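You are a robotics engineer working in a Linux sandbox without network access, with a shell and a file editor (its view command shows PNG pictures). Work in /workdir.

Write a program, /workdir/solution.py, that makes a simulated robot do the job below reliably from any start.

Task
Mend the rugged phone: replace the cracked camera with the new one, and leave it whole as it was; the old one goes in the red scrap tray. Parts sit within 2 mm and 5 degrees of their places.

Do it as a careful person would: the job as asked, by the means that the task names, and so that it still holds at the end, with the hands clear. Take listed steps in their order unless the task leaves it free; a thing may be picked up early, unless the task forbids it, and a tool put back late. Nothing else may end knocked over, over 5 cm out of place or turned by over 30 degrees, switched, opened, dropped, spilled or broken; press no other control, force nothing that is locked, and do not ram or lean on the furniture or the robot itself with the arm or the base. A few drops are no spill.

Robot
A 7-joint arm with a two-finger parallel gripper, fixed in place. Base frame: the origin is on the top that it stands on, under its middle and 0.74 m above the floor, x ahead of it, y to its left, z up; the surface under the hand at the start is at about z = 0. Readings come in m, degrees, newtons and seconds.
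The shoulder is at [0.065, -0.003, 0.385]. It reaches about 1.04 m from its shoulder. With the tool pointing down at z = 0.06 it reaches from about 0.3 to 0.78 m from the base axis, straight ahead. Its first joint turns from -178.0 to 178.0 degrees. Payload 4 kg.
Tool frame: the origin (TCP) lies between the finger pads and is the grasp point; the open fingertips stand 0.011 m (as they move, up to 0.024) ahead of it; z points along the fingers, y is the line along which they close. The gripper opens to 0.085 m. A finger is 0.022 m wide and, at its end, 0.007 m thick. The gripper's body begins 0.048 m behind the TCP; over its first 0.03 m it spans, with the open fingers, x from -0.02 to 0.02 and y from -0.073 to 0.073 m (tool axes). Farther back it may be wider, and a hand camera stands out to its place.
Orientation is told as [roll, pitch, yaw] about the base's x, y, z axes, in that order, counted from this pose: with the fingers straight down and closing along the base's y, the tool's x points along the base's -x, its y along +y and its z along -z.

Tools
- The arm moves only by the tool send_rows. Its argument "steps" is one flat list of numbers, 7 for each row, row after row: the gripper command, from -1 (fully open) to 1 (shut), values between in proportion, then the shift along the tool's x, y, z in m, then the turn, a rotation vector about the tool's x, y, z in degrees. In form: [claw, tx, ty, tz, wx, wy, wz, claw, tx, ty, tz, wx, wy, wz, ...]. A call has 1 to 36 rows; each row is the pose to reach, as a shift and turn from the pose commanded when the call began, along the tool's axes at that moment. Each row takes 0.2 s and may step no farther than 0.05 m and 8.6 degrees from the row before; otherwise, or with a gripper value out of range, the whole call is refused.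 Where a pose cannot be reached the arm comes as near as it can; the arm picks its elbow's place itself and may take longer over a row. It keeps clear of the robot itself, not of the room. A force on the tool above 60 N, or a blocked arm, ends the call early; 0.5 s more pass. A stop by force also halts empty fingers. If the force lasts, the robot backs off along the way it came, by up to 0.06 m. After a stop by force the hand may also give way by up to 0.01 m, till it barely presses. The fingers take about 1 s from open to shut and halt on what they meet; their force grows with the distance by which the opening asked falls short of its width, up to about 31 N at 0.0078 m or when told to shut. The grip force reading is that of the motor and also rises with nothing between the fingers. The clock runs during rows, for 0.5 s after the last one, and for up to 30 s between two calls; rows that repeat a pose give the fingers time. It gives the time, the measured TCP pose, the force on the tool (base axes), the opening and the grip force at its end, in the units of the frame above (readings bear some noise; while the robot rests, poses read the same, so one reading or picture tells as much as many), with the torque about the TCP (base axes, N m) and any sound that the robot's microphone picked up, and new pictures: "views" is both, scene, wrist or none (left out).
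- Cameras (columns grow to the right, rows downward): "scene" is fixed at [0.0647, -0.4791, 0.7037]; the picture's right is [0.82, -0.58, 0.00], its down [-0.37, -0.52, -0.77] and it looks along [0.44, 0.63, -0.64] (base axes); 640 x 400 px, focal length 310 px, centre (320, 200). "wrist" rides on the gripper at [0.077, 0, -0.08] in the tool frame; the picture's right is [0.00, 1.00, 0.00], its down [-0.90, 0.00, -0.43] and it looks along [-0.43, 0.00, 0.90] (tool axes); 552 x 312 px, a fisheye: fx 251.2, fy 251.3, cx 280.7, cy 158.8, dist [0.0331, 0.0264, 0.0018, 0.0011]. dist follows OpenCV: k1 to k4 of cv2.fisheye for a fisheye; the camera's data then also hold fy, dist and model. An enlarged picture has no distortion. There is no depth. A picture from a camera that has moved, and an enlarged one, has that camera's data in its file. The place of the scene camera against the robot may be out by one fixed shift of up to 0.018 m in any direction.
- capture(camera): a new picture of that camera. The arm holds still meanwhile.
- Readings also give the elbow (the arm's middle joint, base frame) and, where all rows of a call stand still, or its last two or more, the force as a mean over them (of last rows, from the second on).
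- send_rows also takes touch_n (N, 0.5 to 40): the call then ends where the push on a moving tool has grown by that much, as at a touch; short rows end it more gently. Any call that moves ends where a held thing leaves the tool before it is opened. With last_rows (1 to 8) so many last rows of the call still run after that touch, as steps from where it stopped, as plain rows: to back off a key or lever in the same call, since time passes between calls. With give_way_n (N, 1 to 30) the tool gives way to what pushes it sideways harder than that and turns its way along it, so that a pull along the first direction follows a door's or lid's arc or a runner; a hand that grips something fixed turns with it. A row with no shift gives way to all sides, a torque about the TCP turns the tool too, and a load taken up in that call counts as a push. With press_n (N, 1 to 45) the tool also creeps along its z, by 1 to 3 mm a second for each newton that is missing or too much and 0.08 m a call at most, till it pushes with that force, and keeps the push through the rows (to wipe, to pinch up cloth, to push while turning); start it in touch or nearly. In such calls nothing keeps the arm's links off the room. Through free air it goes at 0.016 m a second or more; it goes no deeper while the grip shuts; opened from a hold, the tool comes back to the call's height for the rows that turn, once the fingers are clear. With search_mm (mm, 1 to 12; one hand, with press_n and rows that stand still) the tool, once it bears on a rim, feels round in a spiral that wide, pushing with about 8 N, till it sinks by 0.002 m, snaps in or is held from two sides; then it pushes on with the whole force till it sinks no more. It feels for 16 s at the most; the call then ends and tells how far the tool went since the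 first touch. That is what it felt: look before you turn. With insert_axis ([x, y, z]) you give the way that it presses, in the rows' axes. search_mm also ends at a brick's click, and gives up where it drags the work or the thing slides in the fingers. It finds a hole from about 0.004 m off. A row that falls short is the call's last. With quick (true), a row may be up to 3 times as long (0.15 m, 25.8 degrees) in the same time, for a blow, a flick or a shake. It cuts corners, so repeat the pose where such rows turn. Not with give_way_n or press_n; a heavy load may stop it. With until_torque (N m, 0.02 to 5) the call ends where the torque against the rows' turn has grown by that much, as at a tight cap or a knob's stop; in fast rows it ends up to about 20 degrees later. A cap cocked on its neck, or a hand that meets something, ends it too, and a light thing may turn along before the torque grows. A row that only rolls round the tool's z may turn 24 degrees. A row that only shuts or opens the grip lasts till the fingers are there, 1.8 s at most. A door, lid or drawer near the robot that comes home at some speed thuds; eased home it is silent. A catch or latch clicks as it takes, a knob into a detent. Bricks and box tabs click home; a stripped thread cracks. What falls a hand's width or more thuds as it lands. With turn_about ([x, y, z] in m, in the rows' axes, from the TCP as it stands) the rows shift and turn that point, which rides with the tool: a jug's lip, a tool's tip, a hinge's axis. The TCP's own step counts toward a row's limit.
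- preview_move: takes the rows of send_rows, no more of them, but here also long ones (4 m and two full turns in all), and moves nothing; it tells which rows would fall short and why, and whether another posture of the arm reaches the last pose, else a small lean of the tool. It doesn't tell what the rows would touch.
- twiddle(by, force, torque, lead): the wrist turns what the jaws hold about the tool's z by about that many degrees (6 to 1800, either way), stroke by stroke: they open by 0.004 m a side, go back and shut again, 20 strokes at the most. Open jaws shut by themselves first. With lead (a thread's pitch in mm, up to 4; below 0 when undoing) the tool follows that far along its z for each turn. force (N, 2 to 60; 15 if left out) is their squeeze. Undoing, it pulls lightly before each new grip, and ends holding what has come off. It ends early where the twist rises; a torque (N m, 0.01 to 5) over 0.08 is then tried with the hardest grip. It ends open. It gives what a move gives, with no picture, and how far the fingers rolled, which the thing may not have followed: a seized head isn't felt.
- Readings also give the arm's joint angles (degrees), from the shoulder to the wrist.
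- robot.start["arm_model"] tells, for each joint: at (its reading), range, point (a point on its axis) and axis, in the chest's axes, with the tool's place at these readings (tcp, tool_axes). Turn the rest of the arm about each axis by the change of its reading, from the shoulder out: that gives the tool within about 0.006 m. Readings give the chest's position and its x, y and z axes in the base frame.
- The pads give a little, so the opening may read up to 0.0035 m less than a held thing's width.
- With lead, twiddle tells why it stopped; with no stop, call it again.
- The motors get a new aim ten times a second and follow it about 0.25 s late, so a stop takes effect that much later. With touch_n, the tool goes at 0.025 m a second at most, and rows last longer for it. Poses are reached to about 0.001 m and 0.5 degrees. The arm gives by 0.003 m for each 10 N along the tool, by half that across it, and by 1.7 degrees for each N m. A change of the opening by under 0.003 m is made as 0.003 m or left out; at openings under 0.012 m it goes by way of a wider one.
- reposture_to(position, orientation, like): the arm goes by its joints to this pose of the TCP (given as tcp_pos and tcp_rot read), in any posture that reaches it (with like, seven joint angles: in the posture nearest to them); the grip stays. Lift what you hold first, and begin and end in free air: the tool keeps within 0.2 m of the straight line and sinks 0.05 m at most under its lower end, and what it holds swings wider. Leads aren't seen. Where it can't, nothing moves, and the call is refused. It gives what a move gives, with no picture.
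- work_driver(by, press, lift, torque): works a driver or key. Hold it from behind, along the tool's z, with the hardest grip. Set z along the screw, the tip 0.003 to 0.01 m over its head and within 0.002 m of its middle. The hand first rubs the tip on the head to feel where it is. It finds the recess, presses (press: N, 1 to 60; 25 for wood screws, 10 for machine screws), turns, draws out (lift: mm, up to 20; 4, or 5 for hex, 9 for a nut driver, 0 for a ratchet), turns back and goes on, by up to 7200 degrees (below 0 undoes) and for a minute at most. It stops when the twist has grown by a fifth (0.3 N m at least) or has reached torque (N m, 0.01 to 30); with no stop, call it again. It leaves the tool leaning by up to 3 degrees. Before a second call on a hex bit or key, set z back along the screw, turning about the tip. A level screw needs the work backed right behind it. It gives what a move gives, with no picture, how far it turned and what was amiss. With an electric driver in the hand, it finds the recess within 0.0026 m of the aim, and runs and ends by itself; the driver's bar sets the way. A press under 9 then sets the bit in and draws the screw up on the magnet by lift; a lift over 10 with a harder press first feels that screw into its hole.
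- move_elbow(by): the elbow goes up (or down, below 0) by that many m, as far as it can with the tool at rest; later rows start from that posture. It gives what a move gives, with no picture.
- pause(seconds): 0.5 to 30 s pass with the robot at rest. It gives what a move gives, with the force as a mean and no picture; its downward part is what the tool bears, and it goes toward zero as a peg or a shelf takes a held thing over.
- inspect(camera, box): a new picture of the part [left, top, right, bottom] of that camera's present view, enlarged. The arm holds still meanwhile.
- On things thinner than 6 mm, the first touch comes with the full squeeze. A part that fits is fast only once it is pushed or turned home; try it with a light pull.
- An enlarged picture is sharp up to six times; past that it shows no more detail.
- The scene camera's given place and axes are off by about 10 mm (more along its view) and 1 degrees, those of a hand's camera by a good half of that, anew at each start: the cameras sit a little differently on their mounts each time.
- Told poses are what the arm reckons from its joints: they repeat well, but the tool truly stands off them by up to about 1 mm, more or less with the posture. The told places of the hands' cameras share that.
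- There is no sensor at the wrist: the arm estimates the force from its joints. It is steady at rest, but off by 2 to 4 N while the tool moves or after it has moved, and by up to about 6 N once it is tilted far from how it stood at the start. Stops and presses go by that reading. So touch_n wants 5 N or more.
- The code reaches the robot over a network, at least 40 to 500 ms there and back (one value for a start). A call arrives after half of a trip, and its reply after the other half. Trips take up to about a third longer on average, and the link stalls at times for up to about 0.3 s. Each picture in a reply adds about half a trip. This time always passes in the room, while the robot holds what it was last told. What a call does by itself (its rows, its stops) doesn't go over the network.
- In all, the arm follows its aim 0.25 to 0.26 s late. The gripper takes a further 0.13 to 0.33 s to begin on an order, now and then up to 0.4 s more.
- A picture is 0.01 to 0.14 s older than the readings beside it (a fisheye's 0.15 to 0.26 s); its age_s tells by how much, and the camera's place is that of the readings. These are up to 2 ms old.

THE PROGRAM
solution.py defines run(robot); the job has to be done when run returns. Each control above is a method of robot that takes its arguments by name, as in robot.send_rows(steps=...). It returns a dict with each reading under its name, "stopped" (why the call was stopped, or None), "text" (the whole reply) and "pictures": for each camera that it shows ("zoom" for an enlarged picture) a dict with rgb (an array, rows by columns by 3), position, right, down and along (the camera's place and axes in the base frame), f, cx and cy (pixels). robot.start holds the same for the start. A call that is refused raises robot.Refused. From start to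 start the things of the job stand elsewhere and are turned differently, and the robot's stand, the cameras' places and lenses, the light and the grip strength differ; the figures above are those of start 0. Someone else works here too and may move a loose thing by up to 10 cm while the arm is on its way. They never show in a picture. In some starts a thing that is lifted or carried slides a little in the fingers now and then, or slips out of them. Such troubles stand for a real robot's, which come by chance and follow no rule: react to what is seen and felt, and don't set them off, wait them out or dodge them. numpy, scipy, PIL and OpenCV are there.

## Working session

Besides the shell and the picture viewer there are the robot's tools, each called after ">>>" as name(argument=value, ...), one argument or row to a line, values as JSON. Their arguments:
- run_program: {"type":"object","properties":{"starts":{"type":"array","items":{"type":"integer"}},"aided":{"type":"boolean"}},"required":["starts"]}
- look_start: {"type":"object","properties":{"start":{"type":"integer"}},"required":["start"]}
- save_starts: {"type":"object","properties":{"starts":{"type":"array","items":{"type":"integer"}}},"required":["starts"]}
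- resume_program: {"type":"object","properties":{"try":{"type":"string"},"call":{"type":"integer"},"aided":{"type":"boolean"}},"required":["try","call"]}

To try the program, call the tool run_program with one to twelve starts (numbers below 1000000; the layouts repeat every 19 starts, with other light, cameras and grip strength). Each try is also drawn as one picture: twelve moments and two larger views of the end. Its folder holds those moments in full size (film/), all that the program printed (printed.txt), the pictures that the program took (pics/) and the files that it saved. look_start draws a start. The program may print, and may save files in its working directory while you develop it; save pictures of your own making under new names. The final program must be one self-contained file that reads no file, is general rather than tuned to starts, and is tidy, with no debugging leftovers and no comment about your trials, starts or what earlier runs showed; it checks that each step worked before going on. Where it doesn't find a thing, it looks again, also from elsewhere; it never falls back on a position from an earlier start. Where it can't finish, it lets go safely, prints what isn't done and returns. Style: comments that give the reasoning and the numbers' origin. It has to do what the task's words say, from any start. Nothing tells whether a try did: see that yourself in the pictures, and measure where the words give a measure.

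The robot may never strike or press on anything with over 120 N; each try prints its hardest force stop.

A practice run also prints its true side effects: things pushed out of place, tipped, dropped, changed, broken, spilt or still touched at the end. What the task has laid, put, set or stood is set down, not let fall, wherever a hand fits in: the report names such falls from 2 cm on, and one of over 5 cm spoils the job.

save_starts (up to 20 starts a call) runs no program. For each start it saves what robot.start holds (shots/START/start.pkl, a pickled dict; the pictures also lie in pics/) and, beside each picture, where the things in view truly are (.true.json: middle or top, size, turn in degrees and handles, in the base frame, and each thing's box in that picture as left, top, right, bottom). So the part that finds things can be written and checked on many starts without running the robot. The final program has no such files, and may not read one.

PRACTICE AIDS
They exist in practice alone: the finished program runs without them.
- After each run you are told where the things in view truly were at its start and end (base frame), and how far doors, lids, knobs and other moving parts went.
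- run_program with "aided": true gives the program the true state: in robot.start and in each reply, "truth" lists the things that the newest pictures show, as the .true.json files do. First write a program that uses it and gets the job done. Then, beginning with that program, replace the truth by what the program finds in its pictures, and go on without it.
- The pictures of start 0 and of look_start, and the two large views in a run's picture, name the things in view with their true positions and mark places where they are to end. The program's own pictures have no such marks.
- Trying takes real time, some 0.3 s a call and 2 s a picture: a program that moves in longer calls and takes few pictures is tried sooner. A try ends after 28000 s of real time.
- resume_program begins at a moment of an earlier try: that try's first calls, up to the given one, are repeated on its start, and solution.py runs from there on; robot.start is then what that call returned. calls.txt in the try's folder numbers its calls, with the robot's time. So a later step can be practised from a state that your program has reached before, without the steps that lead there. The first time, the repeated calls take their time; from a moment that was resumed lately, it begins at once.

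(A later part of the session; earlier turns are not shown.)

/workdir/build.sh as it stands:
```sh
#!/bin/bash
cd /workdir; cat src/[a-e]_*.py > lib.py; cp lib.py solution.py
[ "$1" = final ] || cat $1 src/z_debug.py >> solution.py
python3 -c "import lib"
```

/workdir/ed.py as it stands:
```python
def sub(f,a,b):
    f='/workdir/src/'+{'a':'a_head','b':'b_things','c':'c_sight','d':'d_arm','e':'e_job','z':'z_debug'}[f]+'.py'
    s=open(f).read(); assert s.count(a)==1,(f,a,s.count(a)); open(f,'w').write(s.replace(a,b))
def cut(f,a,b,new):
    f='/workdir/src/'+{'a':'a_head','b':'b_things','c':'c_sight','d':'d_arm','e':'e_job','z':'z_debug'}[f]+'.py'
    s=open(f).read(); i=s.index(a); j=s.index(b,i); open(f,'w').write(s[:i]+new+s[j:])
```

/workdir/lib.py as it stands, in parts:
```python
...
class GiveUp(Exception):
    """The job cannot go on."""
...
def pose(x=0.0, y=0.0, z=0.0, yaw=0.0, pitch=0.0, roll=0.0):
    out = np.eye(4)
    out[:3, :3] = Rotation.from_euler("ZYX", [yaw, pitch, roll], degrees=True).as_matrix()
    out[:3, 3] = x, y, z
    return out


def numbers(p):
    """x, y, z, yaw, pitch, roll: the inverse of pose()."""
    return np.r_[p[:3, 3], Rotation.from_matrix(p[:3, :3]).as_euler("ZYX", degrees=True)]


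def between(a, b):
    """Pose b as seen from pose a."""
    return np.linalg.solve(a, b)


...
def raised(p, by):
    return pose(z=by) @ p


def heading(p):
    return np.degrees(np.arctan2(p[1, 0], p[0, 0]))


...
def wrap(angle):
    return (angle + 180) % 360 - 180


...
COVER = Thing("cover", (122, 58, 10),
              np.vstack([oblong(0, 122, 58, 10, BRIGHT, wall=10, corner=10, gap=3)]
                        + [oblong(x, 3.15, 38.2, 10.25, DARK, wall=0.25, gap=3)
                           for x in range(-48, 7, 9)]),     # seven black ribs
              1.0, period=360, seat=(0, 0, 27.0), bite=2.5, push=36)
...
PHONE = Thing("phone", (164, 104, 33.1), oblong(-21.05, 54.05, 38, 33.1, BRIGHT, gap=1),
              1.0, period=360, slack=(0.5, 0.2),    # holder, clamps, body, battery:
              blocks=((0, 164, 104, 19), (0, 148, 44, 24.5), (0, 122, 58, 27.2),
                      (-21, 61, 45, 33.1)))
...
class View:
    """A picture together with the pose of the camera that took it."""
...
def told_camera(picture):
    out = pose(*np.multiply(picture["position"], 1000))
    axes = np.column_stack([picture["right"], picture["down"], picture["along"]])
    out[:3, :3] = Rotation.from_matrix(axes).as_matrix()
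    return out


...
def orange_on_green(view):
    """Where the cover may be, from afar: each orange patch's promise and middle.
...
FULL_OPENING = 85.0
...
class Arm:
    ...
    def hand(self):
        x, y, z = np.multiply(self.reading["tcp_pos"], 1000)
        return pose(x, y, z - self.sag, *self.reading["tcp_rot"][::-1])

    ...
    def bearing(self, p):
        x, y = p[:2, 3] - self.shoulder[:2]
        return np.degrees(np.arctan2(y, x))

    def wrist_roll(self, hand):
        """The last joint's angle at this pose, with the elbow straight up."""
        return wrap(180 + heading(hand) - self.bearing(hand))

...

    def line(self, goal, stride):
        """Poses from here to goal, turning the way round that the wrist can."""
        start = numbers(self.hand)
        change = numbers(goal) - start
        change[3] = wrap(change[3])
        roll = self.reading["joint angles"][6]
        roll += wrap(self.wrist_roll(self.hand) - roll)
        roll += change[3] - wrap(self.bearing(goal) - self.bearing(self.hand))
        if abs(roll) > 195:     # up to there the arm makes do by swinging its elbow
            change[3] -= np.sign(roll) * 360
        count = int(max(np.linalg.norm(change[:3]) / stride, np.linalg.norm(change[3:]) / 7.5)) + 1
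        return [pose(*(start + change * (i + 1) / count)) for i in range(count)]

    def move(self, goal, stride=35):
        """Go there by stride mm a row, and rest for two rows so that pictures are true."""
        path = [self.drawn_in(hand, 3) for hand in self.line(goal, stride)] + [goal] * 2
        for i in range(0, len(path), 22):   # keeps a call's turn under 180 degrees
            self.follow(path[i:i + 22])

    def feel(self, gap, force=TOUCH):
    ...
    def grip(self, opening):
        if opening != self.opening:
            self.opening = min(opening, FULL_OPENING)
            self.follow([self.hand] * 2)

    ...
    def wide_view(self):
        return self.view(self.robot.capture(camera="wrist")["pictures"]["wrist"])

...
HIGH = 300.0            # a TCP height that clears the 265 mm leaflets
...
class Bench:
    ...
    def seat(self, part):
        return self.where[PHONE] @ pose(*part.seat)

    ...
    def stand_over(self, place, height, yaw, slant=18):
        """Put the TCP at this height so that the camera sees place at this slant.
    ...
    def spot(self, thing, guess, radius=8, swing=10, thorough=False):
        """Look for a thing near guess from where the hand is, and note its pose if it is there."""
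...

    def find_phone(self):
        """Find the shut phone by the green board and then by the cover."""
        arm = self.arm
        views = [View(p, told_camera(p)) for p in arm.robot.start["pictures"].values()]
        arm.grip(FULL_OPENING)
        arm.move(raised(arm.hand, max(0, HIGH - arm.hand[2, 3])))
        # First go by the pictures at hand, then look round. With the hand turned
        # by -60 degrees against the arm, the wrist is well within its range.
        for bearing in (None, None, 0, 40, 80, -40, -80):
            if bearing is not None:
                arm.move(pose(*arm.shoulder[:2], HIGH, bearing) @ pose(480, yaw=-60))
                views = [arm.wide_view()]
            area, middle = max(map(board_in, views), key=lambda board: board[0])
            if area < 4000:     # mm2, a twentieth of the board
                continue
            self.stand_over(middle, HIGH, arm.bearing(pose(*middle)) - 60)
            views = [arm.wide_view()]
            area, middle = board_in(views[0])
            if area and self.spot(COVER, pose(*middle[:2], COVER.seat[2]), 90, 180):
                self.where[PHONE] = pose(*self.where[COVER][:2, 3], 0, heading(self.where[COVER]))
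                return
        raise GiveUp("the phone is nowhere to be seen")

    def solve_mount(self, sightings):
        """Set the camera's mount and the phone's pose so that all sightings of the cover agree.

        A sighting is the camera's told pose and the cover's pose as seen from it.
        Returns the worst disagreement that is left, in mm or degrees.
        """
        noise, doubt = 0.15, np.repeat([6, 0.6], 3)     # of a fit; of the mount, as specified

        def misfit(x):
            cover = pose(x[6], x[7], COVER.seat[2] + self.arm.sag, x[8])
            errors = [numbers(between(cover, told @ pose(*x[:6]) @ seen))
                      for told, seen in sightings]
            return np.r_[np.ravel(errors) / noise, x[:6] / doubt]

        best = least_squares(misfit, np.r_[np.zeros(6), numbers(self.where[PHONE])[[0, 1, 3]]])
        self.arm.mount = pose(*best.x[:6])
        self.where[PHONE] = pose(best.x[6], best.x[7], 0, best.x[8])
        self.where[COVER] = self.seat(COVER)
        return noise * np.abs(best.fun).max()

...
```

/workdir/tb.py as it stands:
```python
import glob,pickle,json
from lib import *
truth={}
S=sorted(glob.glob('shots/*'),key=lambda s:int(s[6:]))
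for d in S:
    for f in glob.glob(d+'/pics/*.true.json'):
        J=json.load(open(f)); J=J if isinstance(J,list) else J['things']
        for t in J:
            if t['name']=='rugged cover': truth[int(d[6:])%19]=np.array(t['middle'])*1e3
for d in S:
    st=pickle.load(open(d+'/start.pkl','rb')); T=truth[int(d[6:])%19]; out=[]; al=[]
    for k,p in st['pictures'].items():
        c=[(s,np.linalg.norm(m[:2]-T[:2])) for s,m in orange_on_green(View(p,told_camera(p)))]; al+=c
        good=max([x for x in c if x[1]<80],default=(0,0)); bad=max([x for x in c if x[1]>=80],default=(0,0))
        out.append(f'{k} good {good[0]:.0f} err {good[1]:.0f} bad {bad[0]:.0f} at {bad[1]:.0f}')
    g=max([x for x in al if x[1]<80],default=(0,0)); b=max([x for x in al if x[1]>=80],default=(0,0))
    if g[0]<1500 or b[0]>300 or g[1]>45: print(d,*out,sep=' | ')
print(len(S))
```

```bash
cd /workdir && sed -i "s/t\['middle'\]/t['centre']/" tb.py && python3 tb.py
```

```text
shots/0 | scene good 2562 err 8 bad 2074 at 164 | wrist good 2881 err 18 bad 1438 at 146
shots/1 | scene good 2527 err 18 bad 215 at 153 | wrist good 2140 err 4 bad 575 at 160
shots/3 | scene good 2207 err 12 bad 599 at 157 | wrist good 2807 err 8 bad 729 at 159
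shots/4 | scene good 2616 err 15 bad 460 at 119 | wrist good 1774 err 23 bad 810 at 160
shots/7 | scene good 2595 err 32 bad 1409 at 155 | wrist good 2767 err 7 bad 303 at 155
shots/8 | scene good 2456 err 18 bad 2432 at 166 | wrist good 2826 err 5 bad 207 at 185
shots/9 | scene good 2112 err 10 bad 599 at 156 | wrist good 2722 err 4 bad 370 at 175
shots/10 | scene good 2618 err 24 bad 2086 at 165 | wrist good 1140 err 21 bad 266 at 182
shots/12 | scene good 2750 err 38 bad 2565 at 179 | wrist good 2559 err 14 bad 712 at 140
shots/13 | scene good 2258 err 32 bad 1927 at 152 | wrist good 2744 err 6 bad 615 at 169
shots/14 | scene good 2601 err 28 bad 1669 at 136 | wrist good 2622 err 11 bad 657 at 140
shots/15 | scene good 2635 err 12 bad 295 at 180 | wrist good 2649 err 5 bad 1057 at 157
shots/16 | scene good 2600 err 7 bad 164 at 187 | wrist good 2858 err 10 bad 952 at 166
shots/17 | scene good 2573 err 4 bad 2291 at 173 | wrist good 2693 err 2 bad 586 at 151
shots/18 | scene good 2630 err 18 bad 736 at 174 | wrist good 2499 err 8 bad 846 at 163
shots/500 | scene good 2412 err 30 bad 2501 at 150 | wrist good 2891 err 4 bad 1121 at 153
shots/501 | scene good 2594 err 23 bad 1193 at 147 | wrist good 2713 err 7 bad 1378 at 151
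shots/504 | scene good 2562 err 7 bad 1302 at 154 | wrist good 2872 err 6 bad 377 at 152
shots/505 | scene good 2656 err 16 bad 999 at 164 | wrist good 1971 err 11 bad 879 at 164
shots/506 | scene good 2714 err 40 bad 1873 at 144 | wrist good 2606 err 11 bad 1040 at 147
shots/508 | scene good 2664 err 19 bad 1079 at 109 | wrist good 2372 err 9 bad 1362 at 119
shots/509 | scene good 2052 err 50 bad 686 at 130 | wrist good 2591 err 12 bad 543 at 158
shots/510 | scene good 2697 err 27 bad 1805 at 177 | wrist good 2901 err 11 bad 176 at 158
shots/511 | scene good 2613 err 16 bad 161 at 201 | wrist good 2823 err 5 bad 1246 at 152
shots/512 | scene good 1791 err 36 bad 2047 at 188 | wrist good 1200 err 30 bad 179 at 173
shots/513 | scene good 2534 err 26 bad 1613 at 164 | wrist good 2742 err 7 bad 766 at 165
shots/514 | scene good 2340 err 34 bad 710 at 131 | wrist good 2565 err 10 bad 126 at 179
shots/515 | scene good 2295 err 10 bad 1397 at 155 | wrist good 2505 err 16 bad 2380 at 159
shots/516 | scene good 2355 err 42 bad 1352 at 155 | wrist good 2608 err 9 bad 698 at 143
shots/517 | scene good 2701 err 5 bad 2161 at 1086 | wrist good 2685 err 6 bad 114 at 180
shots/518 | scene good 1974 err 17 bad 1288 at 173 | wrist good 2630 err 11 bad 215 at 192
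shots/519 | scene good 2468 err 24 bad 2231 at 189 | wrist good 2842 err 5 bad 698 at 158
shots/520 | scene good 2636 err 11 bad 307 at 121 | wrist good 2161 err 9 bad 1032 at 163
shots/521 | scene good 2394 err 17 bad 2079 at 173 | wrist good 2784 err 5 bad 733 at 156
shots/522 | scene good 2499 err 37 bad 1738 at 202 | wrist good 2139 err 1 bad 1213 at 154
shots/523 | scene good 2487 err 27 bad 1420 at 158 | wrist good 872 err 44 bad 194 at 189
shots/524 | scene good 2555 err 22 bad 2469 at 185 | wrist good 2335 err 6 bad 755 at 166
shots/525 | scene good 2526 err 10 bad 2267 at 168 | wrist good 19 err 55 bad 1168 at 147
shots/527 | scene good 2494 err 11 bad 1869 at 1064 | wrist good 2673 err 4 bad 1138 at 142
shots/528 | scene good 2404 err 2 bad 1558 at 176 | wrist good 2696 err 17 bad 633 at 161
shots/529 | scene good 2509 err 7 bad 1276 at 171 | wrist good 2692 err 9 bad 217 at 180
shots/530 | scene good 2519 err 33 bad 1873 at 178 | wrist good 2391 err 1 bad 490 at 148
shots/531 | scene good 1910 err 8 bad 1986 at 173 | wrist good 2686 err 6 bad 302 at 156
shots/532 | scene good 2482 err 4 bad 1148 at 154 | wrist good 2796 err 3 bad 1932 at 162
shots/533 | scene good 2413 err 12 bad 1843 at 166 | wrist good 2571 err 6 bad 177 at 191
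shots/534 | scene good 2688 err 14 bad 85 at 192 | wrist good 2802 err 10 bad 578 at 162
shots/535 | scene good 1924 err 4 bad 1456 at 192 | wrist good 2423 err 7 bad 637 at 155
shots/536 | scene good 2772 err 27 bad 417 at 163 | wrist good 2459 err 21 bad 61 at 165
shots/537 | scene good 1993 err 53 bad 1764 at 218 | wrist good 0 err 0 bad 98 at 207
shots/538 | scene good 2650 err 31 bad 1614 at 189 | wrist good 220 err 73 bad 244 at 156
shots/539 | scene good 2805 err 14 bad 530 at 167 | wrist good 2861 err 1 bad 695 at 153
shots/541 | scene good 2658 err 6 bad 1060 at 172 | wrist good 2737 err 33 bad 391 at 181
shots/542 | scene good 2610 err 7 bad 1158 at 148 | wrist good 2796 err 3 bad 848 at 162
shots/543 | scene good 2703 err 12 bad 1283 at 155 | wrist good 2690 err 3 bad 1986 at 161
shots/544 | scene good 2231 err 10 bad 2299 at 166 | wrist good 2774 err 9 bad 222 at 186
shots/545 | scene good 2441 err 43 bad 2653 at 141 | wrist good 0 err 0 bad 136 at 187
shots/546 | scene good 2657 err 8 bad 1265 at 1233 | wrist good 2719 err 5 bad 1917 at 140
shots/547 | scene good 2634 err 17 bad 1159 at 138 | wrist good 2502 err 9 bad 763 at 161
shots/548 | scene good 2517 err 32 bad 993 at 170 | wrist good 397 err 52 bad 139 at 178
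shots/549 | scene good 2428 err 12 bad 1203 at 130 | wrist good 2811 err 23 bad 1437 at 177
shots/550 | scene good 2218 err 46 bad 2336 at 140 | wrist good 875 err 39 bad 127 at 216
shots/551 | scene good 2649 err 4 bad 425 at 172 | wrist good 1621 err 27 bad 457 at 160
shots/552 | scene good 2245 err 13 bad 2241 at 170 | wrist good 2246 err 4 bad 700 at 153
shots/555 | scene good 2480 err 18 bad 974 at 149 | wrist good 2535 err 17 bad 13 at 174
shots/556 | scene good 2652 err 6 bad 541 at 155 | wrist good 2134 err 12 bad 268 at 177
shots/557 | scene good 2729 err 24 bad 683 at 161 | wrist good 2644 err 9 bad 536 at 160
shots/558 | scene good 2563 err 34 bad 1034 at 181 | wrist good 2748 err 9 bad 509 at 159
shots/559 | scene good 2572 err 7 bad 305 at 123 | wrist good 1526 err 32 bad 633 at 151
shots/560 | scene good 2298 err 32 bad 2183 at 151 | wrist good 2477 err 19 bad 10 at 192
shots/561 | scene good 2638 err 13 bad 1501 at 157 | wrist good 2661 err 5 bad 2336 at 167
shots/562 | scene good 2744 err 24 bad 190 at 131 | wrist good 2428 err 0 bad 1551 at 163
shots/563 | scene good 2520 err 3 bad 688 at 164 | wrist good 2815 err 6 bad 118 at 183
shots/564 | scene good 2743 err 13 bad 1659 at 155 | wrist good 2724 err 8 bad 307 at 161
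shots/565 | scene good 2681 err 5 bad 535 at 160 | wrist good 2523 err 3 bad 314 at 121
shots/566 | scene good 1805 err 13 bad 2021 at 188 | wrist good 2655 err 5 bad 1429 at 145
shots/567 | scene good 2450 err 28 bad 1538 at 193 | wrist good 2465 err 4 bad 374 at 173
shots/568 | scene good 2737 err 20 bad 1132 at 150 | wrist good 2752 err 10 bad 826 at 155
shots/569 | scene good 762 err 73 bad 1587 at 85 | wrist good 566 err 41 bad 134 at 216
shots/570 | scene good 2246 err 40 bad 1314 at 144 | wrist good 2413 err 6 bad 14 at 363
shots/571 | scene good 2517 err 30 bad 104 at 217 | wrist good 2441 err 4 bad 1350 at 162
shots/573 | scene good 1938 err 26 bad 2018 at 187 | wrist good 2749 err 13 bad 1099 at 143
shots/574 | scene good 2687 err 13 bad 633 at 140 | wrist good 630 err 41 bad 689 at 177
shots/576 | scene good 2350 err 8 bad 2315 at 184 | wrist good 2580 err 2 bad 223 at 182
shots/578 | scene good 2193 err 26 bad 171 at 164 | wrist good 2671 err 13 bad 346 at 164
shots/9009 | scene good 2350 err 41 bad 310 at 142 | wrist good 2292 err 10 bad 153 at 197
99
```

```bash
cd /workdir && python3 - <<'E'
from ed import *
cut('d','    def line(self','    def move(self','''    def line(self, goal, stride):
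        """Poses from here to goal: round the base, and turning the way that the wrist can."""
        base = pose(*self.shoulder[:2])
        swing = wrap(self.bearing(goal) - self.bearing(self.hand))
        start = numbers(between(base, self.hand))
        end = numbers(between(base @ pose(yaw=swing), goal))
        change = end - start
        change[3] = wrap(change[3])
        roll = self.reading["joint angles"][6]
        roll += wrap(self.wrist_roll(self.hand) - roll) + change[3]
        if abs(roll) > 195:     # up to there the arm makes do by swinging its elbow
            change[3] -= np.sign(roll) * 360
        arc = np.radians(swing) * max(np.hypot(*start[:2]), np.hypot(*end[:2]))
        turn = np.linalg.norm(change[3:] + [swing, 0, 0])
        count = int(max(np.linalg.norm([arc, *change[:3]]) / stride, turn / 7.5)) + 1   # under 8.6
        return [base @ pose(yaw=swing * part) @ pose(*(start + change * part))
                for part in np.arange(1, count + 1) / count]

''')
cut('e','    def find_phone(self','    def solve_mount(','''    def find_phone(self):
        """Find the shut phone by its cover: first by the pictures at hand, then by looking round."""
        arm, visited = self.arm, []
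        leads = [lead for picture in arm.robot.start["pictures"].values()
                 for lead in orange_on_green(View(picture, told_camera(picture)))]
        lookouts = [0, 40, 80, -40, -80]    # bearings, 480 mm out: the middle of the reach
        twist = -60     # of the hand against the arm, which leaves the wrist room both ways
        arm.grip(FULL_OPENING)
        arm.move(raised(arm.hand, max(0, HIGH - arm.hand[2, 3])))
        while True:
            # The cover in full view promises 2500. The bench is not behind the robot.
            leads = [(promise, place) for promise, place in leads
                     if promise > 300 and abs(arm.bearing(pose(*place))) < 115
                     and all(np.linalg.norm(place - other) > 60 for other in visited)]
            if leads:
                _, place = max(leads, key=lambda lead: lead[0])
                visited.append(place)
                self.stand_over(place, HIGH, arm.bearing(pose(*place)) + twist)
                if self.spot(COVER, pose(*place[:2], COVER.seat[2]), 90, 180):
                    self.where[PHONE] = pose(*self.where[COVER][:2, 3], 0,
                                             heading(self.where[COVER]))
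                    return
            elif lookouts:
                arm.move(pose(*arm.shoulder[:2], HIGH, lookouts.pop(0)) @ pose(480, yaw=twist))
                visited.clear()
            else:
                raise GiveUp("the phone is nowhere to be seen")
            leads += orange_on_green(arm.wide_view())

''')
sub('e','"""Find the shut phone by its cover: first by the pictures at hand, then by looking round."""','"""Find the shut phone by its cover, in the pictures at hand or by looking round."""')
E
./build.sh;  awk 'length>100{print FILENAME": "FNR}' lib.py; grep -h -m1 "see cover" runs/02[02]_*/log.txt | cut -c1-60 | awk '{printf "%s ",$4}'
```

```text
[0.87, [0.94, [0.82, [0.91, [0.91, [0.87, [0.96, [0.89, [0.87, [0.87, [0.96, [0.85, [0.87, [0.87, [0.81, [0.92, [0.87, [0.98, [0.88, [0.87, [0.91, [0.98, [0.9, 
```

>>> run_program(
  starts=[9009,569,545,537,550,517,525,512,538,548,574,523],
)

```text
start 9009: the program ran to its end; ended at 290 s after 174 calls; force stops 0; side effects: none; picture: runs/027_start9009/film.png
truly, at the start (base frame, m): clamped phone middle [0.207, 0.574, 0.019], turned -88.0 degrees; rugged cover middle [0.207, 0.574, 0.032], turned -88.0 degrees; scrap top [0.253, 0.425, 0.009], turned -88.0 degrees; green job board middle [0.207, 0.574, 0.007], turned -88.0 degrees; red scrap tray middle [0.253, 0.425, 0.015], turned -88.0 degrees; new screen middle [0.18, 0.205, 0.016], turned -90.0 degrees; long battery middle [0.253, 0.28, 0.016], turned -90.0 degrees
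truly, at the end (base frame, m): clamped phone middle [0.208, 0.575, 0.019], turned -88.0 degrees; new camera middle [0.246, 0.576, 0.03], turned -88.0 degrees; camera guard middle [0.246, 0.576, 0.031], turned -88.0 degrees; rugged cover middle [0.208, 0.575, 0.032], turned -88.0 degrees; cracked camera middle [0.253, 0.427, 0.012], turned -88.0 degrees; scrap top [0.253, 0.426, 0.009], turned -88.0 degrees; red scrap tray middle [0.253, 0.426, 0.015], turned -88.0 degrees; long battery middle [0.253, 0.28, 0.016], turned -90.0 degrees; green job board middle [0.207, 0.574, 0.007], turned -88.0 degrees; new screen middle [0.18, 0.205, 0.016], turned -90.0 degrees; red silicone pad middle [0.327, 0.205, 0.017], turned -90.0 degrees; parts board middle [0.253, 0.187, 0.007], turned -90.0 degrees; leaflet middle [0.47, 0.611, 0.133], turned -84.0 degrees; blue silicone pad middle [0.18, 0.115, 0.016], turned -90.0 degrees; open handset middle [0.327, 0.115, 0.017], turned -90.0 degrees
Done: seeing that the cracked camera is still in the tray.

start 569: the program ran to its end; ended at 287 s after 175 calls; force stops 0; side effects: none; picture: runs/027_start569/film.png
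truly, at the start (base frame, m): clamped phone middle [0.292, 0.557, 0.019], turned -84.0 degrees; new camera middle [0.326, 0.666, 0.017], turned -84.0 degrees; camera guard middle [0.33, 0.561, 0.031], turned -84.0 degrees; rugged cover middle [0.292, 0.557, 0.032], turned -84.0 degrees; cracked camera middle [0.33, 0.561, 0.03], turned -84.0 degrees; scrap top [0.347, 0.412, 0.009], turned -84.0 degrees; leaflet middle [0.546, 0.498, 0.133], turned -85.0 degrees; red scrap tray middle [0.347, 0.412, 0.015], turned -84.0 degrees; long battery middle [0.303, 0.23, 0.016], turned -90.0 degrees; red silicone pad middle [0.377, 0.155, 0.017], turned -90.0 degrees; parts board middle [0.303, 0.137, 0.007], turned -90.0 degrees; open handset middle [0.377, 0.065, 0.017], turned -90.0 degrees; new screen middle [0.23, 0.155, 0.016], turned -90.0 degrees; green job board middle [0.292, 0.557, 0.007], turned -84.0 degrees
truly, at the end (base frame, m): clamped phone middle [0.293, 0.558, 0.019], turned -84.0 degrees; new camera middle [0.331, 0.562, 0.03], turned -84.0 degrees; camera guard middle [0.331, 0.562, 0.031], turned -84.0 degrees; rugged cover middle [0.293, 0.558, 0.032], turned -84.0 degrees; cracked camera middle [0.348, 0.413, 0.012], turned -84.0 degrees; scrap top [0.348, 0.412, 0.009], turned -84.0 degrees; red scrap tray middle [0.348, 0.412, 0.015], turned -84.0 degrees; green job board middle [0.293, 0.557, 0.007], turned -84.0 degrees; leaflet middle [0.546, 0.498, 0.133], turned -85.0 degrees; long battery middle [0.303, 0.23, 0.016], turned -90.0 degrees; red silicone pad middle [0.377, 0.155, 0.017], turned -90.0 degrees; new screen middle [0.23, 0.155, 0.016], turned -90.0 degrees; parts board middle [0.303, 0.137, 0.007], turned -90.0 degrees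; open handset middle [0.377, 0.065, 0.017], turned -90.0 degrees; blue silicone pad middle [0.23, 0.065, 0.016], turned -90.0 degrees
Done: seeing that the cracked camera is still in the tray.

start 545: the program ran to its end; ended at 329 s after 178 calls; force stops 0; side effects: none; picture: runs/027_start545/film.png
truly, at the start (base frame, m): clamped phone middle [0.256, 0.552, 0.019], turned -96.0 degrees; new camera middle [0.311, 0.652, 0.017], turned -96.0 degrees; camera guard middle [0.294, 0.548, 0.031], turned -96.0 degrees; rugged cover middle [0.256, 0.552, 0.032], turned -96.0 degrees; cracked camera middle [0.294, 0.548, 0.03], turned -96.0 degrees; scrap top [0.281, 0.399, 0.009], turned -96.0 degrees; leaflet middle [0.491, 0.502, 0.133], turned -90.0 degrees; red silicone pad middle [0.377, 0.155, 0.017], turned -90.0 degrees; long battery middle [0.303, 0.23, 0.016], turned -90.0 degrees; open handset middle [0.377, 0.065, 0.017], turned -90.0 degrees; red scrap tray middle [0.281, 0.399, 0.015], turned -96.0 degrees; parts board middle [0.303, 0.137, 0.007], turned -90.0 degrees; leaflet middle [0.564, -0.055, 0.133], turned -90.0 degrees; new screen middle [0.23, 0.155, 0.016], turned -90.0 degrees
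truly, at the end (base frame, m): clamped phone middle [0.257, 0.553, 0.019], turned -96.0 degrees; new camera middle [0.295, 0.55, 0.03], turned -95.0 degrees; camera guard middle [0.295, 0.55, 0.031], turned -96.0 degrees; rugged cover middle [0.257, 0.553, 0.032], turned -95.0 degrees; cracked camera middle [0.282, 0.401, 0.012], turned -96.0 degrees; scrap top [0.282, 0.4, 0.009], turned -96.0 degrees; red scrap tray middle [0.282, 0.4, 0.015], turned -96.0 degrees; green job board middle [0.257, 0.553, 0.007], turned -96.0 degrees; long battery middle [0.303, 0.23, 0.016], turned -90.0 degrees; leaflet middle [0.491, 0.502, 0.133], turned -90.0 degrees; new screen middle [0.23, 0.155, 0.016], turned -90.0 degrees; red silicone pad middle [0.377, 0.155, 0.017], turned -90.0 degrees; parts board middle [0.303, 0.137, 0.007], turned -90.0 degrees; blue silicone pad middle [0.23, 0.065, 0.016], turned -90.0 degrees; open handset middle [0.377, 0.065, 0.017], turned -90.0 degrees
Done: seeing that the cracked camera is still in the tray.

start 537: the program ran to its end; ended at 271 s after 170 calls; force stops 0; side effects: none; picture: runs/027_start537/film.png
truly, at the start (base frame, m): clamped phone middle [0.233, 0.546, 0.019], turned -90.0 degrees; new camera middle [0.278, 0.651, 0.017], turned -90.0 degrees; camera guard middle [0.271, 0.546, 0.031], turned -90.0 degrees; rugged cover middle [0.233, 0.546, 0.032], turned -90.0 degrees; cracked camera middle [0.271, 0.546, 0.03], turned -90.0 degrees; scrap top [0.273, 0.396, 0.009], turned -90.0 degrees; red silicone pad middle [0.377, 0.155, 0.017], turned -90.0 degrees; long battery middle [0.303, 0.23, 0.016], turned -90.0 degrees; open handset middle [0.377, 0.065, 0.017], turned -90.0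 degrees; leaflet middle [0.501, 0.563, 0.133], turned -96.0 degrees; parts board middle [0.303, 0.137, 0.007], turned -90.0 degrees; red scrap tray middle [0.273, 0.396, 0.015], turned -90.0 degrees; leaflet middle [0.564, -0.055, 0.133], turned -90.0 degrees; new screen middle [0.23, 0.155, 0.016], turned -90.0 degrees
truly, at the end (base frame, m): clamped phone middle [0.233, 0.547, 0.019], turned -90.0 degrees; new camera middle [0.271, 0.547, 0.03], turned -90.0 degrees; camera guard middle [0.271, 0.547, 0.031], turned -90.0 degrees; rugged cover middle [0.233, 0.547, 0.032], turned -90.0 degrees; cracked camera middle [0.274, 0.397, 0.012], turned -90.0 degrees; scrap top [0.273, 0.397, 0.009], turned -90.0 degrees; red scrap tray middle [0.273, 0.397, 0.015], turned -90.0 degrees; green job board middle [0.233, 0.547, 0.007], turned -90.0 degrees; long battery middle [0.303, 0.23, 0.016], turned -90.0 degrees; new screen middle [0.23, 0.155, 0.016], turned -90.0 degrees; leaflet middle [0.501, 0.563, 0.133], turned -96.0 degrees; red silicone pad middle [0.377, 0.155, 0.017], turned -90.0 degrees; parts board middle [0.303, 0.137, 0.007], turned -90.0 degrees; blue silicone pad middle [0.23, 0.065, 0.016], turned -90.0 degrees; open handset middle [0.377, 0.065, 0.017], turned -90.0 degrees
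Done: seeing that the cracked camera is still in the tray.

start 550: the program ran to its end; ended at 321 s after 178 calls; force stops 0; side effects: none; picture: runs/027_start550/film.png
truly, at the start (base frame, m): clamped phone middle [0.293, 0.557, 0.019], turned -84.0 degrees; new camera middle [0.327, 0.666, 0.017], turned -84.0 degrees; camera guard middle [0.33, 0.561, 0.031], turned -84.0 degrees; rugged cover middle [0.293, 0.557, 0.032], turned -84.0 degrees; cracked camera middle [0.33, 0.561, 0.03], turned -84.0 degrees; scrap top [0.347, 0.412, 0.009], turned -84.0 degrees; red silicone pad middle [0.377, 0.155, 0.017], turned -90.0 degrees; leaflet middle [0.546, 0.497, 0.133], turned -85.0 degrees; long battery middle [0.303, 0.23, 0.016], turned -90.0 degrees; red scrap tray middle [0.347, 0.412, 0.015], turned -84.0 degrees; open handset middle [0.377, 0.065, 0.017], turned -90.0 degrees; parts board middle [0.303, 0.137, 0.007], turned -90.0 degrees; leaflet middle [0.564, -0.055, 0.133], turned -90.0 degrees; new screen middle [0.23, 0.155, 0.016], turned -90.0 degrees
truly, at the end (base frame, m): clamped phone middle [0.293, 0.558, 0.019], turned -84.0 degrees; new camera middle [0.331, 0.562, 0.03], turned -84.0 degrees; camera guard middle [0.33, 0.562, 0.031], turned -84.0 degrees; rugged cover middle [0.293, 0.558, 0.032], turned -84.0 degrees; cracked camera middle [0.347, 0.413, 0.012], turned -84.0 degrees; scrap top [0.348, 0.412, 0.009], turned -84.0 degrees; red scrap tray middle [0.348, 0.412, 0.015], turned -84.0 degrees; green job board middle [0.293, 0.557, 0.007], turned -84.0 degrees; leaflet middle [0.546, 0.497, 0.133], turned -85.0 degrees; long battery middle [0.303, 0.23, 0.016], turned -90.0 degrees;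 red silicone pad middle [0.377, 0.155, 0.017], turned -90.0 degrees; new screen middle [0.23, 0.155, 0.016], turned -90.0 degrees; parts board middle [0.303, 0.137, 0.007], turned -90.0 degrees; open handset middle [0.377, 0.065, 0.017], turned -90.0 degrees; blue silicone pad middle [0.23, 0.065, 0.016], turned -90.0 degrees
Done: seeing that the cracked camera is still in the tray.

start 517: the program ran to its end; ended at 301 s after 176 calls; force stops 0; side effects: none; picture: runs/027_start517/film.png
truly, at the start (base frame, m): clamped phone middle [0.561, -0.183, 0.019], turned -162.0 degrees; new camera middle [0.675, -0.194, 0.017], turned -162.0 degrees; camera guard middle [0.573, -0.22, 0.031], turned -162.0 degrees; rugged cover middle [0.561, -0.183, 0.032], turned -162.0 degrees; cracked camera middle [0.573, -0.22, 0.03], turned -162.0 degrees; scrap top [0.431, -0.267, 0.009], turned -162.0 degrees; green job board middle [0.561, -0.183, 0.007], turned -162.0 degrees; red scrap tray middle [0.431, -0.267, 0.015], turned -162.0 degrees
truly, at the end (base frame, m): clamped phone middle [0.562, -0.184, 0.019], turned -162.0 degrees; new camera middle [0.574, -0.22, 0.03], turned -162.0 degrees; camera guard middle [0.574, -0.22, 0.031], turned -162.0 degrees; rugged cover middle [0.562, -0.184, 0.032], turned -162.0 degrees; cracked camera middle [0.432, -0.267, 0.012], turned -162.0 degrees; scrap top [0.431, -0.267, 0.009], turned -162.0 degrees; red scrap tray middle [0.431, -0.267, 0.015], turned -162.0 degrees; long battery middle [0.28, -0.253, 0.016], turned 180.0 degrees; green job board middle [0.562, -0.184, 0.007], turned -162.0 degrees; red silicone pad middle [0.205, -0.327, 0.017], turned 180.0 degrees; new screen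 middle [0.205, -0.18, 0.016], turned 180.0 degrees; leaflet middle [0.618, -0.473, 0.133], turned -175.0 degrees; parts board middle [0.187, -0.253, 0.007], turned 180.0 degrees; open handset middle [0.115, -0.327, 0.017], turned 180.0 degrees; blue silicone pad middle [0.115, -0.18, 0.016], turned 180.0 degrees
Done: seeing that the cracked camera is still in the tray.

start 525: the program ran to its end; ended at 319 s after 175 calls; force stops 0; side effects: none; picture: runs/027_start525/film.png
truly, at the start (base frame, m): clamped phone middle [0.516, 0.146, 0.019], turned -139.0 degrees; new camera middle [0.624, 0.181, 0.017], turned -139.0 degrees; camera guard middle [0.541, 0.117, 0.031], turned -139.0 degrees; rugged cover middle [0.516, 0.146, 0.032], turned -139.0 degrees; scrap top [0.429, 0.017, 0.009], turned -139.0 degrees
truly, at the end (base frame, m): clamped phone middle [0.516, 0.146, 0.019], turned -139.0 degrees; new camera middle [0.542, 0.118, 0.03], turned -139.0 degrees; camera guard middle [0.542, 0.118, 0.031], turned -139.0 degrees; rugged cover middle [0.516, 0.146, 0.032], turned -139.0 degrees; cracked camera middle [0.43, 0.017, 0.012], turned -138.0 degrees; scrap top [0.43, 0.017, 0.009], turned -139.0 degrees; red scrap tray middle [0.43, 0.017, 0.015], turned -139.0 degrees; long battery middle [0.342, -0.087, 0.016], turned -135.0 degrees; green job board middle [0.516, 0.146, 0.007], turned -139.0 degrees; new screen middle [0.237, -0.088, 0.016], turned -135.0 degrees; red silicone pad middle [0.341, -0.192, 0.017], turned -135.0 degrees; parts board middle [0.276, -0.153, 0.007], turned -135.0 degrees; leaflet middle [0.737, -0.028, 0.133], turned -131.0 degrees; blue silicone pad middle [0.173, -0.152, 0.016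], turned -135.0 degrees; open handset middle [0.277, -0.256, 0.017], turned -135.0 degrees
Done: seeing that the cracked camera is still in the tray.

start 512: the program ran to its end; ended at 316 s after 208 calls; force stops 0; side effects: none; picture: runs/027_start512/film.png
truly, at the start (base frame, m): clamped phone middle [0.292, 0.557, 0.019], turned -84.0 degrees; new camera middle [0.326, 0.666, 0.017], turned -84.0 degrees; camera guard middle [0.33, 0.561, 0.031], turned -84.0 degrees; rugged cover middle [0.292, 0.557, 0.032], turned -84.0 degrees; cracked camera middle [0.33, 0.561, 0.03], turned -84.0 degrees; scrap top [0.347, 0.412, 0.009], turned -84.0 degrees; leaflet middle [0.546, 0.498, 0.133], turned -85.0 degrees; red silicone pad middle [0.377, 0.155, 0.017], turned -90.0 degrees; long battery middle [0.303, 0.23, 0.016], turned -90.0 degrees; red scrap tray middle [0.347, 0.412, 0.015], turned -84.0 degrees; open handset middle [0.377, 0.065, 0.017], turned -90.0 degrees; parts board middle [0.303, 0.137, 0.007], turned -90.0 degrees; new screen middle [0.23, 0.155, 0.016], turned -90.0 degrees; leaflet middle [0.564, -0.055, 0.133], turned -90.0 degrees
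truly, at the end (base frame, m): clamped phone middle [0.293, 0.558, 0.019], turned -84.0 degrees; new camera middle [0.33, 0.562, 0.03], turned -84.0 degrees; camera guard middle [0.33, 0.562, 0.031], turned -84.0 degrees; rugged cover middle [0.293, 0.558, 0.032], turned -84.0 degrees; cracked camera middle [0.347, 0.413, 0.012], turned -84.0 degrees; scrap top [0.348, 0.412, 0.009], turned -84.0 degrees; red scrap tray middle [0.348, 0.412, 0.015], turned -84.0 degrees; green job board middle [0.292, 0.557, 0.007], turned -84.0 degrees; leaflet middle [0.546, 0.498, 0.133], turned -85.0 degrees; long battery middle [0.303, 0.23, 0.016], turned -90.0 degrees; red silicone pad middle [0.377, 0.155, 0.017], turned -90.0 degrees; new screen middle [0.23, 0.155, 0.016], turned -90.0 degrees; parts board middle [0.303, 0.137, 0.007], turned -90.0 degrees; open handset middle [0.377, 0.065, 0.017], turned -90.0 degrees; blue silicone pad middle [0.23, 0.065, 0.016], turned -90.0 degrees
Once more, since the part slipped out of the fingers.
Once more, since the cover is no longer in the fingers.
Done: seeing that the cracked camera is still in the tray.

start 538: the program ran to its end; ended at 265 s after 170 calls; force stops 0; side effects: none; picture: runs/027_start538/film.png
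truly, at the start (base frame, m): clamped phone middle [0.569, 0.261, 0.019], turned -129.0 degrees; new camera middle [0.669, 0.316, 0.017], turned -129.0 degrees; rugged cover middle [0.569, 0.261, 0.032], turned -129.0 degrees; scrap top [0.507, 0.119, 0.009], turned -129.0 degrees
truly, at the end (base frame, m): clamped phone middle [0.57, 0.262, 0.019], turned -128.0 degrees; new camera middle [0.599, 0.238, 0.03], turned -128.0 degrees; camera guard middle [0.599, 0.238, 0.031], turned -129.0 degrees; rugged cover middle [0.57, 0.262, 0.032], turned -128.0 degrees; cracked camera middle [0.507, 0.119, 0.012], turned -129.0 degrees; scrap top [0.507, 0.119, 0.009], turned -128.0 degrees; red scrap tray middle [0.507, 0.119, 0.015], turned -128.0 degrees; long battery middle [0.377, 0.019, 0.016], turned -135.0 degrees; green job board middle [0.569, 0.262, 0.007], turned -128.0 degrees; red silicone pad middle [0.376, -0.086, 0.017], turned -135.0 degrees; leaflet middle [0.78, 0.089, 0.133], turned -133.0 degrees; new screen middle [0.272, 0.018, 0.016], turned -135.0 degrees; parts board middle [0.311, -0.047, 0.007], turned -135.0 degrees; open handset middle [0.313, -0.15, 0.017], turned -135.0 degrees; blue silicone pad middle [0.209, -0.046, 0.016], turned -135.0 degrees
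Done: seeing that the cracked camera is still in the tray.

start 548: the program ran to its end; ended at 245 s after 170 calls; force stops 0; side effects: none; picture: runs/027_start548/film.png
truly, at the start (base frame, m): clamped phone middle [0.565, 0.238, 0.019], turned -133.0 degrees; new camera middle [0.669, 0.285, 0.017], turned -133.0 degrees; rugged cover middle [0.565, 0.238, 0.032], turned -133.0 degrees; scrap top [0.493, 0.1, 0.009], turned -133.0 degrees
truly, at the end (base frame, m): clamped phone middle [0.566, 0.238, 0.019], turned -133.0 degrees; new camera middle [0.594, 0.213, 0.03], turned -132.0 degrees; camera guard middle [0.594, 0.213, 0.031], turned -133.0 degrees; rugged cover middle [0.566, 0.238, 0.032], turned -132.0 degrees; cracked camera middle [0.494, 0.101, 0.012], turned -133.0 degrees; scrap top [0.494, 0.101, 0.009], turned -133.0 degrees; red scrap tray middle [0.494, 0.101, 0.015], turned -133.0 degrees; long battery middle [0.377, 0.019, 0.016], turned -135.0 degrees; green job board middle [0.566, 0.238, 0.007], turned -133.0 degrees; leaflet middle [0.734, 0.046, 0.133], turned -135.0 degrees; red silicone pad middle [0.376, -0.086, 0.017], turned -135.0 degrees; new screen middle [0.272, 0.018, 0.016], turned -135.0 degrees; parts board middle [0.311, -0.047, 0.007], turned -135.0 degrees; open handset middle [0.313, -0.15, 0.017], turned -135.0 degrees; blue silicone pad middle [0.209, -0.046, 0.016], turned -135.0 degrees
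Done: seeing that the cracked camera is still in the tray.

start 574: the program ran to its end; ended at 316 s after 187 calls; force stops 0; side effects: none; picture: runs/027_start574/film.png
truly, at the start (base frame, m): clamped phone middle [0.561, -0.183, 0.019], turned -162.0 degrees; new camera middle [0.675, -0.194, 0.017], turned -162.0 degrees; camera guard middle [0.573, -0.22, 0.031], turned -162.0 degrees; rugged cover middle [0.561, -0.183, 0.032], turned -162.0 degrees; cracked camera middle [0.573, -0.22, 0.03], turned -162.0 degrees; scrap top [0.431, -0.267, 0.009], turned -162.0 degrees; red silicone pad middle [0.205, -0.327, 0.017], turned -180.0 degrees; open handset middle [0.115, -0.327, 0.017], turned 180.0 degrees; leaflet middle [-0.005, -0.514, 0.133], turned -180.0 degrees; long battery middle [0.28, -0.253, 0.016], turned -180.0 degrees; parts board middle [0.187, -0.253, 0.007], turned -180.0 degrees; new screen middle [0.205, -0.18, 0.016], turned -180.0 degrees; blue silicone pad middle [0.115, -0.18, 0.016], turned -180.0 degrees; press base middle [-0.005, -0.245, 0.025], turned -180.0 degrees; red scrap tray middle [0.431, -0.267, 0.015], turned -162.0 degrees
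truly, at the end (base frame, m): clamped phone middle [0.562, -0.184, 0.019], turned -162.0 degrees; new camera middle [0.574, -0.22, 0.03], turned -162.0 degrees; camera guard middle [0.574, -0.22, 0.031], turned -162.0 degrees; rugged cover middle [0.562, -0.184, 0.032], turned -162.0 degrees; cracked camera middle [0.431, -0.268, 0.012], turned -162.0 degrees; scrap top [0.431, -0.267, 0.009], turned -162.0 degrees; red scrap tray middle [0.431, -0.267, 0.015], turned -162.0 degrees; long battery middle [0.28, -0.253, 0.016], turned -180.0 degrees; green job board middle [0.562, -0.184, 0.007], turned -162.0 degrees; red silicone pad middle [0.205, -0.327, 0.017], turned -180.0 degrees; new screen middle [0.205, -0.18, 0.016], turned -180.0 degrees; leaflet middle [0.618, -0.473, 0.133], turned -175.0 degrees; parts board middle [0.187, -0.253, 0.007], turned -180.0 degrees; open handset middle [0.115, -0.327, 0.017], turned 180.0 degrees; blue silicone pad middle [0.115, -0.18, 0.016], turned -180.0 degrees
Once more, since the cover is no longer where it was.
Done: seeing that the cracked camera is still in the tray.

start 523: the program ran to its end; ended at 257 s after 175 calls; force stops 0; side effects: none; picture: runs/027_start523/film.png
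truly, at the start (base frame, m): clamped phone middle [0.569, 0.165, 0.019], turned -132.0 degrees; new camera middle [0.673, 0.212, 0.017], turned -132.0 degrees; rugged cover middle [0.569, 0.165, 0.032], turned -132.0 degrees; scrap top [0.497, 0.027, 0.009], turned -132.0 degrees; green job board middle [0.569, 0.165, 0.007], turned -132.0 degrees
truly, at the end (base frame, m): clamped phone middle [0.57, 0.165, 0.019], turned -132.0 degrees; new camera middle [0.598, 0.14, 0.03], turned -132.0 degrees; camera guard middle [0.598, 0.14, 0.031], turned -132.0 degrees; rugged cover middle [0.57, 0.165, 0.032], turned -132.0 degrees; cracked camera middle [0.498, 0.028, 0.012], turned -132.0 degrees; scrap top [0.498, 0.027, 0.009], turned -132.0 degrees; red scrap tray middle [0.498, 0.027, 0.015], turned -132.0 degrees; green job board middle [0.569, 0.165, 0.007], turned -132.0 degrees; leaflet middle [0.694, -0.082, 0.133], turned -138.0 degrees; long battery middle [0.342, -0.087, 0.016], turned -135.0 degrees; red silicone pad middle [0.341, -0.192, 0.017], turned -135.0 degrees; new screen middle [0.237, -0.088, 0.016], turned -135.0 degrees; parts board middle [0.276, -0.153, 0.007], turned -135.0 degrees; open handset middle [0.277, -0.256, 0.017], turned -135.0 degrees; blue silicone pad middle [0.173, -0.152, 0.016], turned -135.0 degrees
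Done: seeing that the cracked camera is still in the tray.
```

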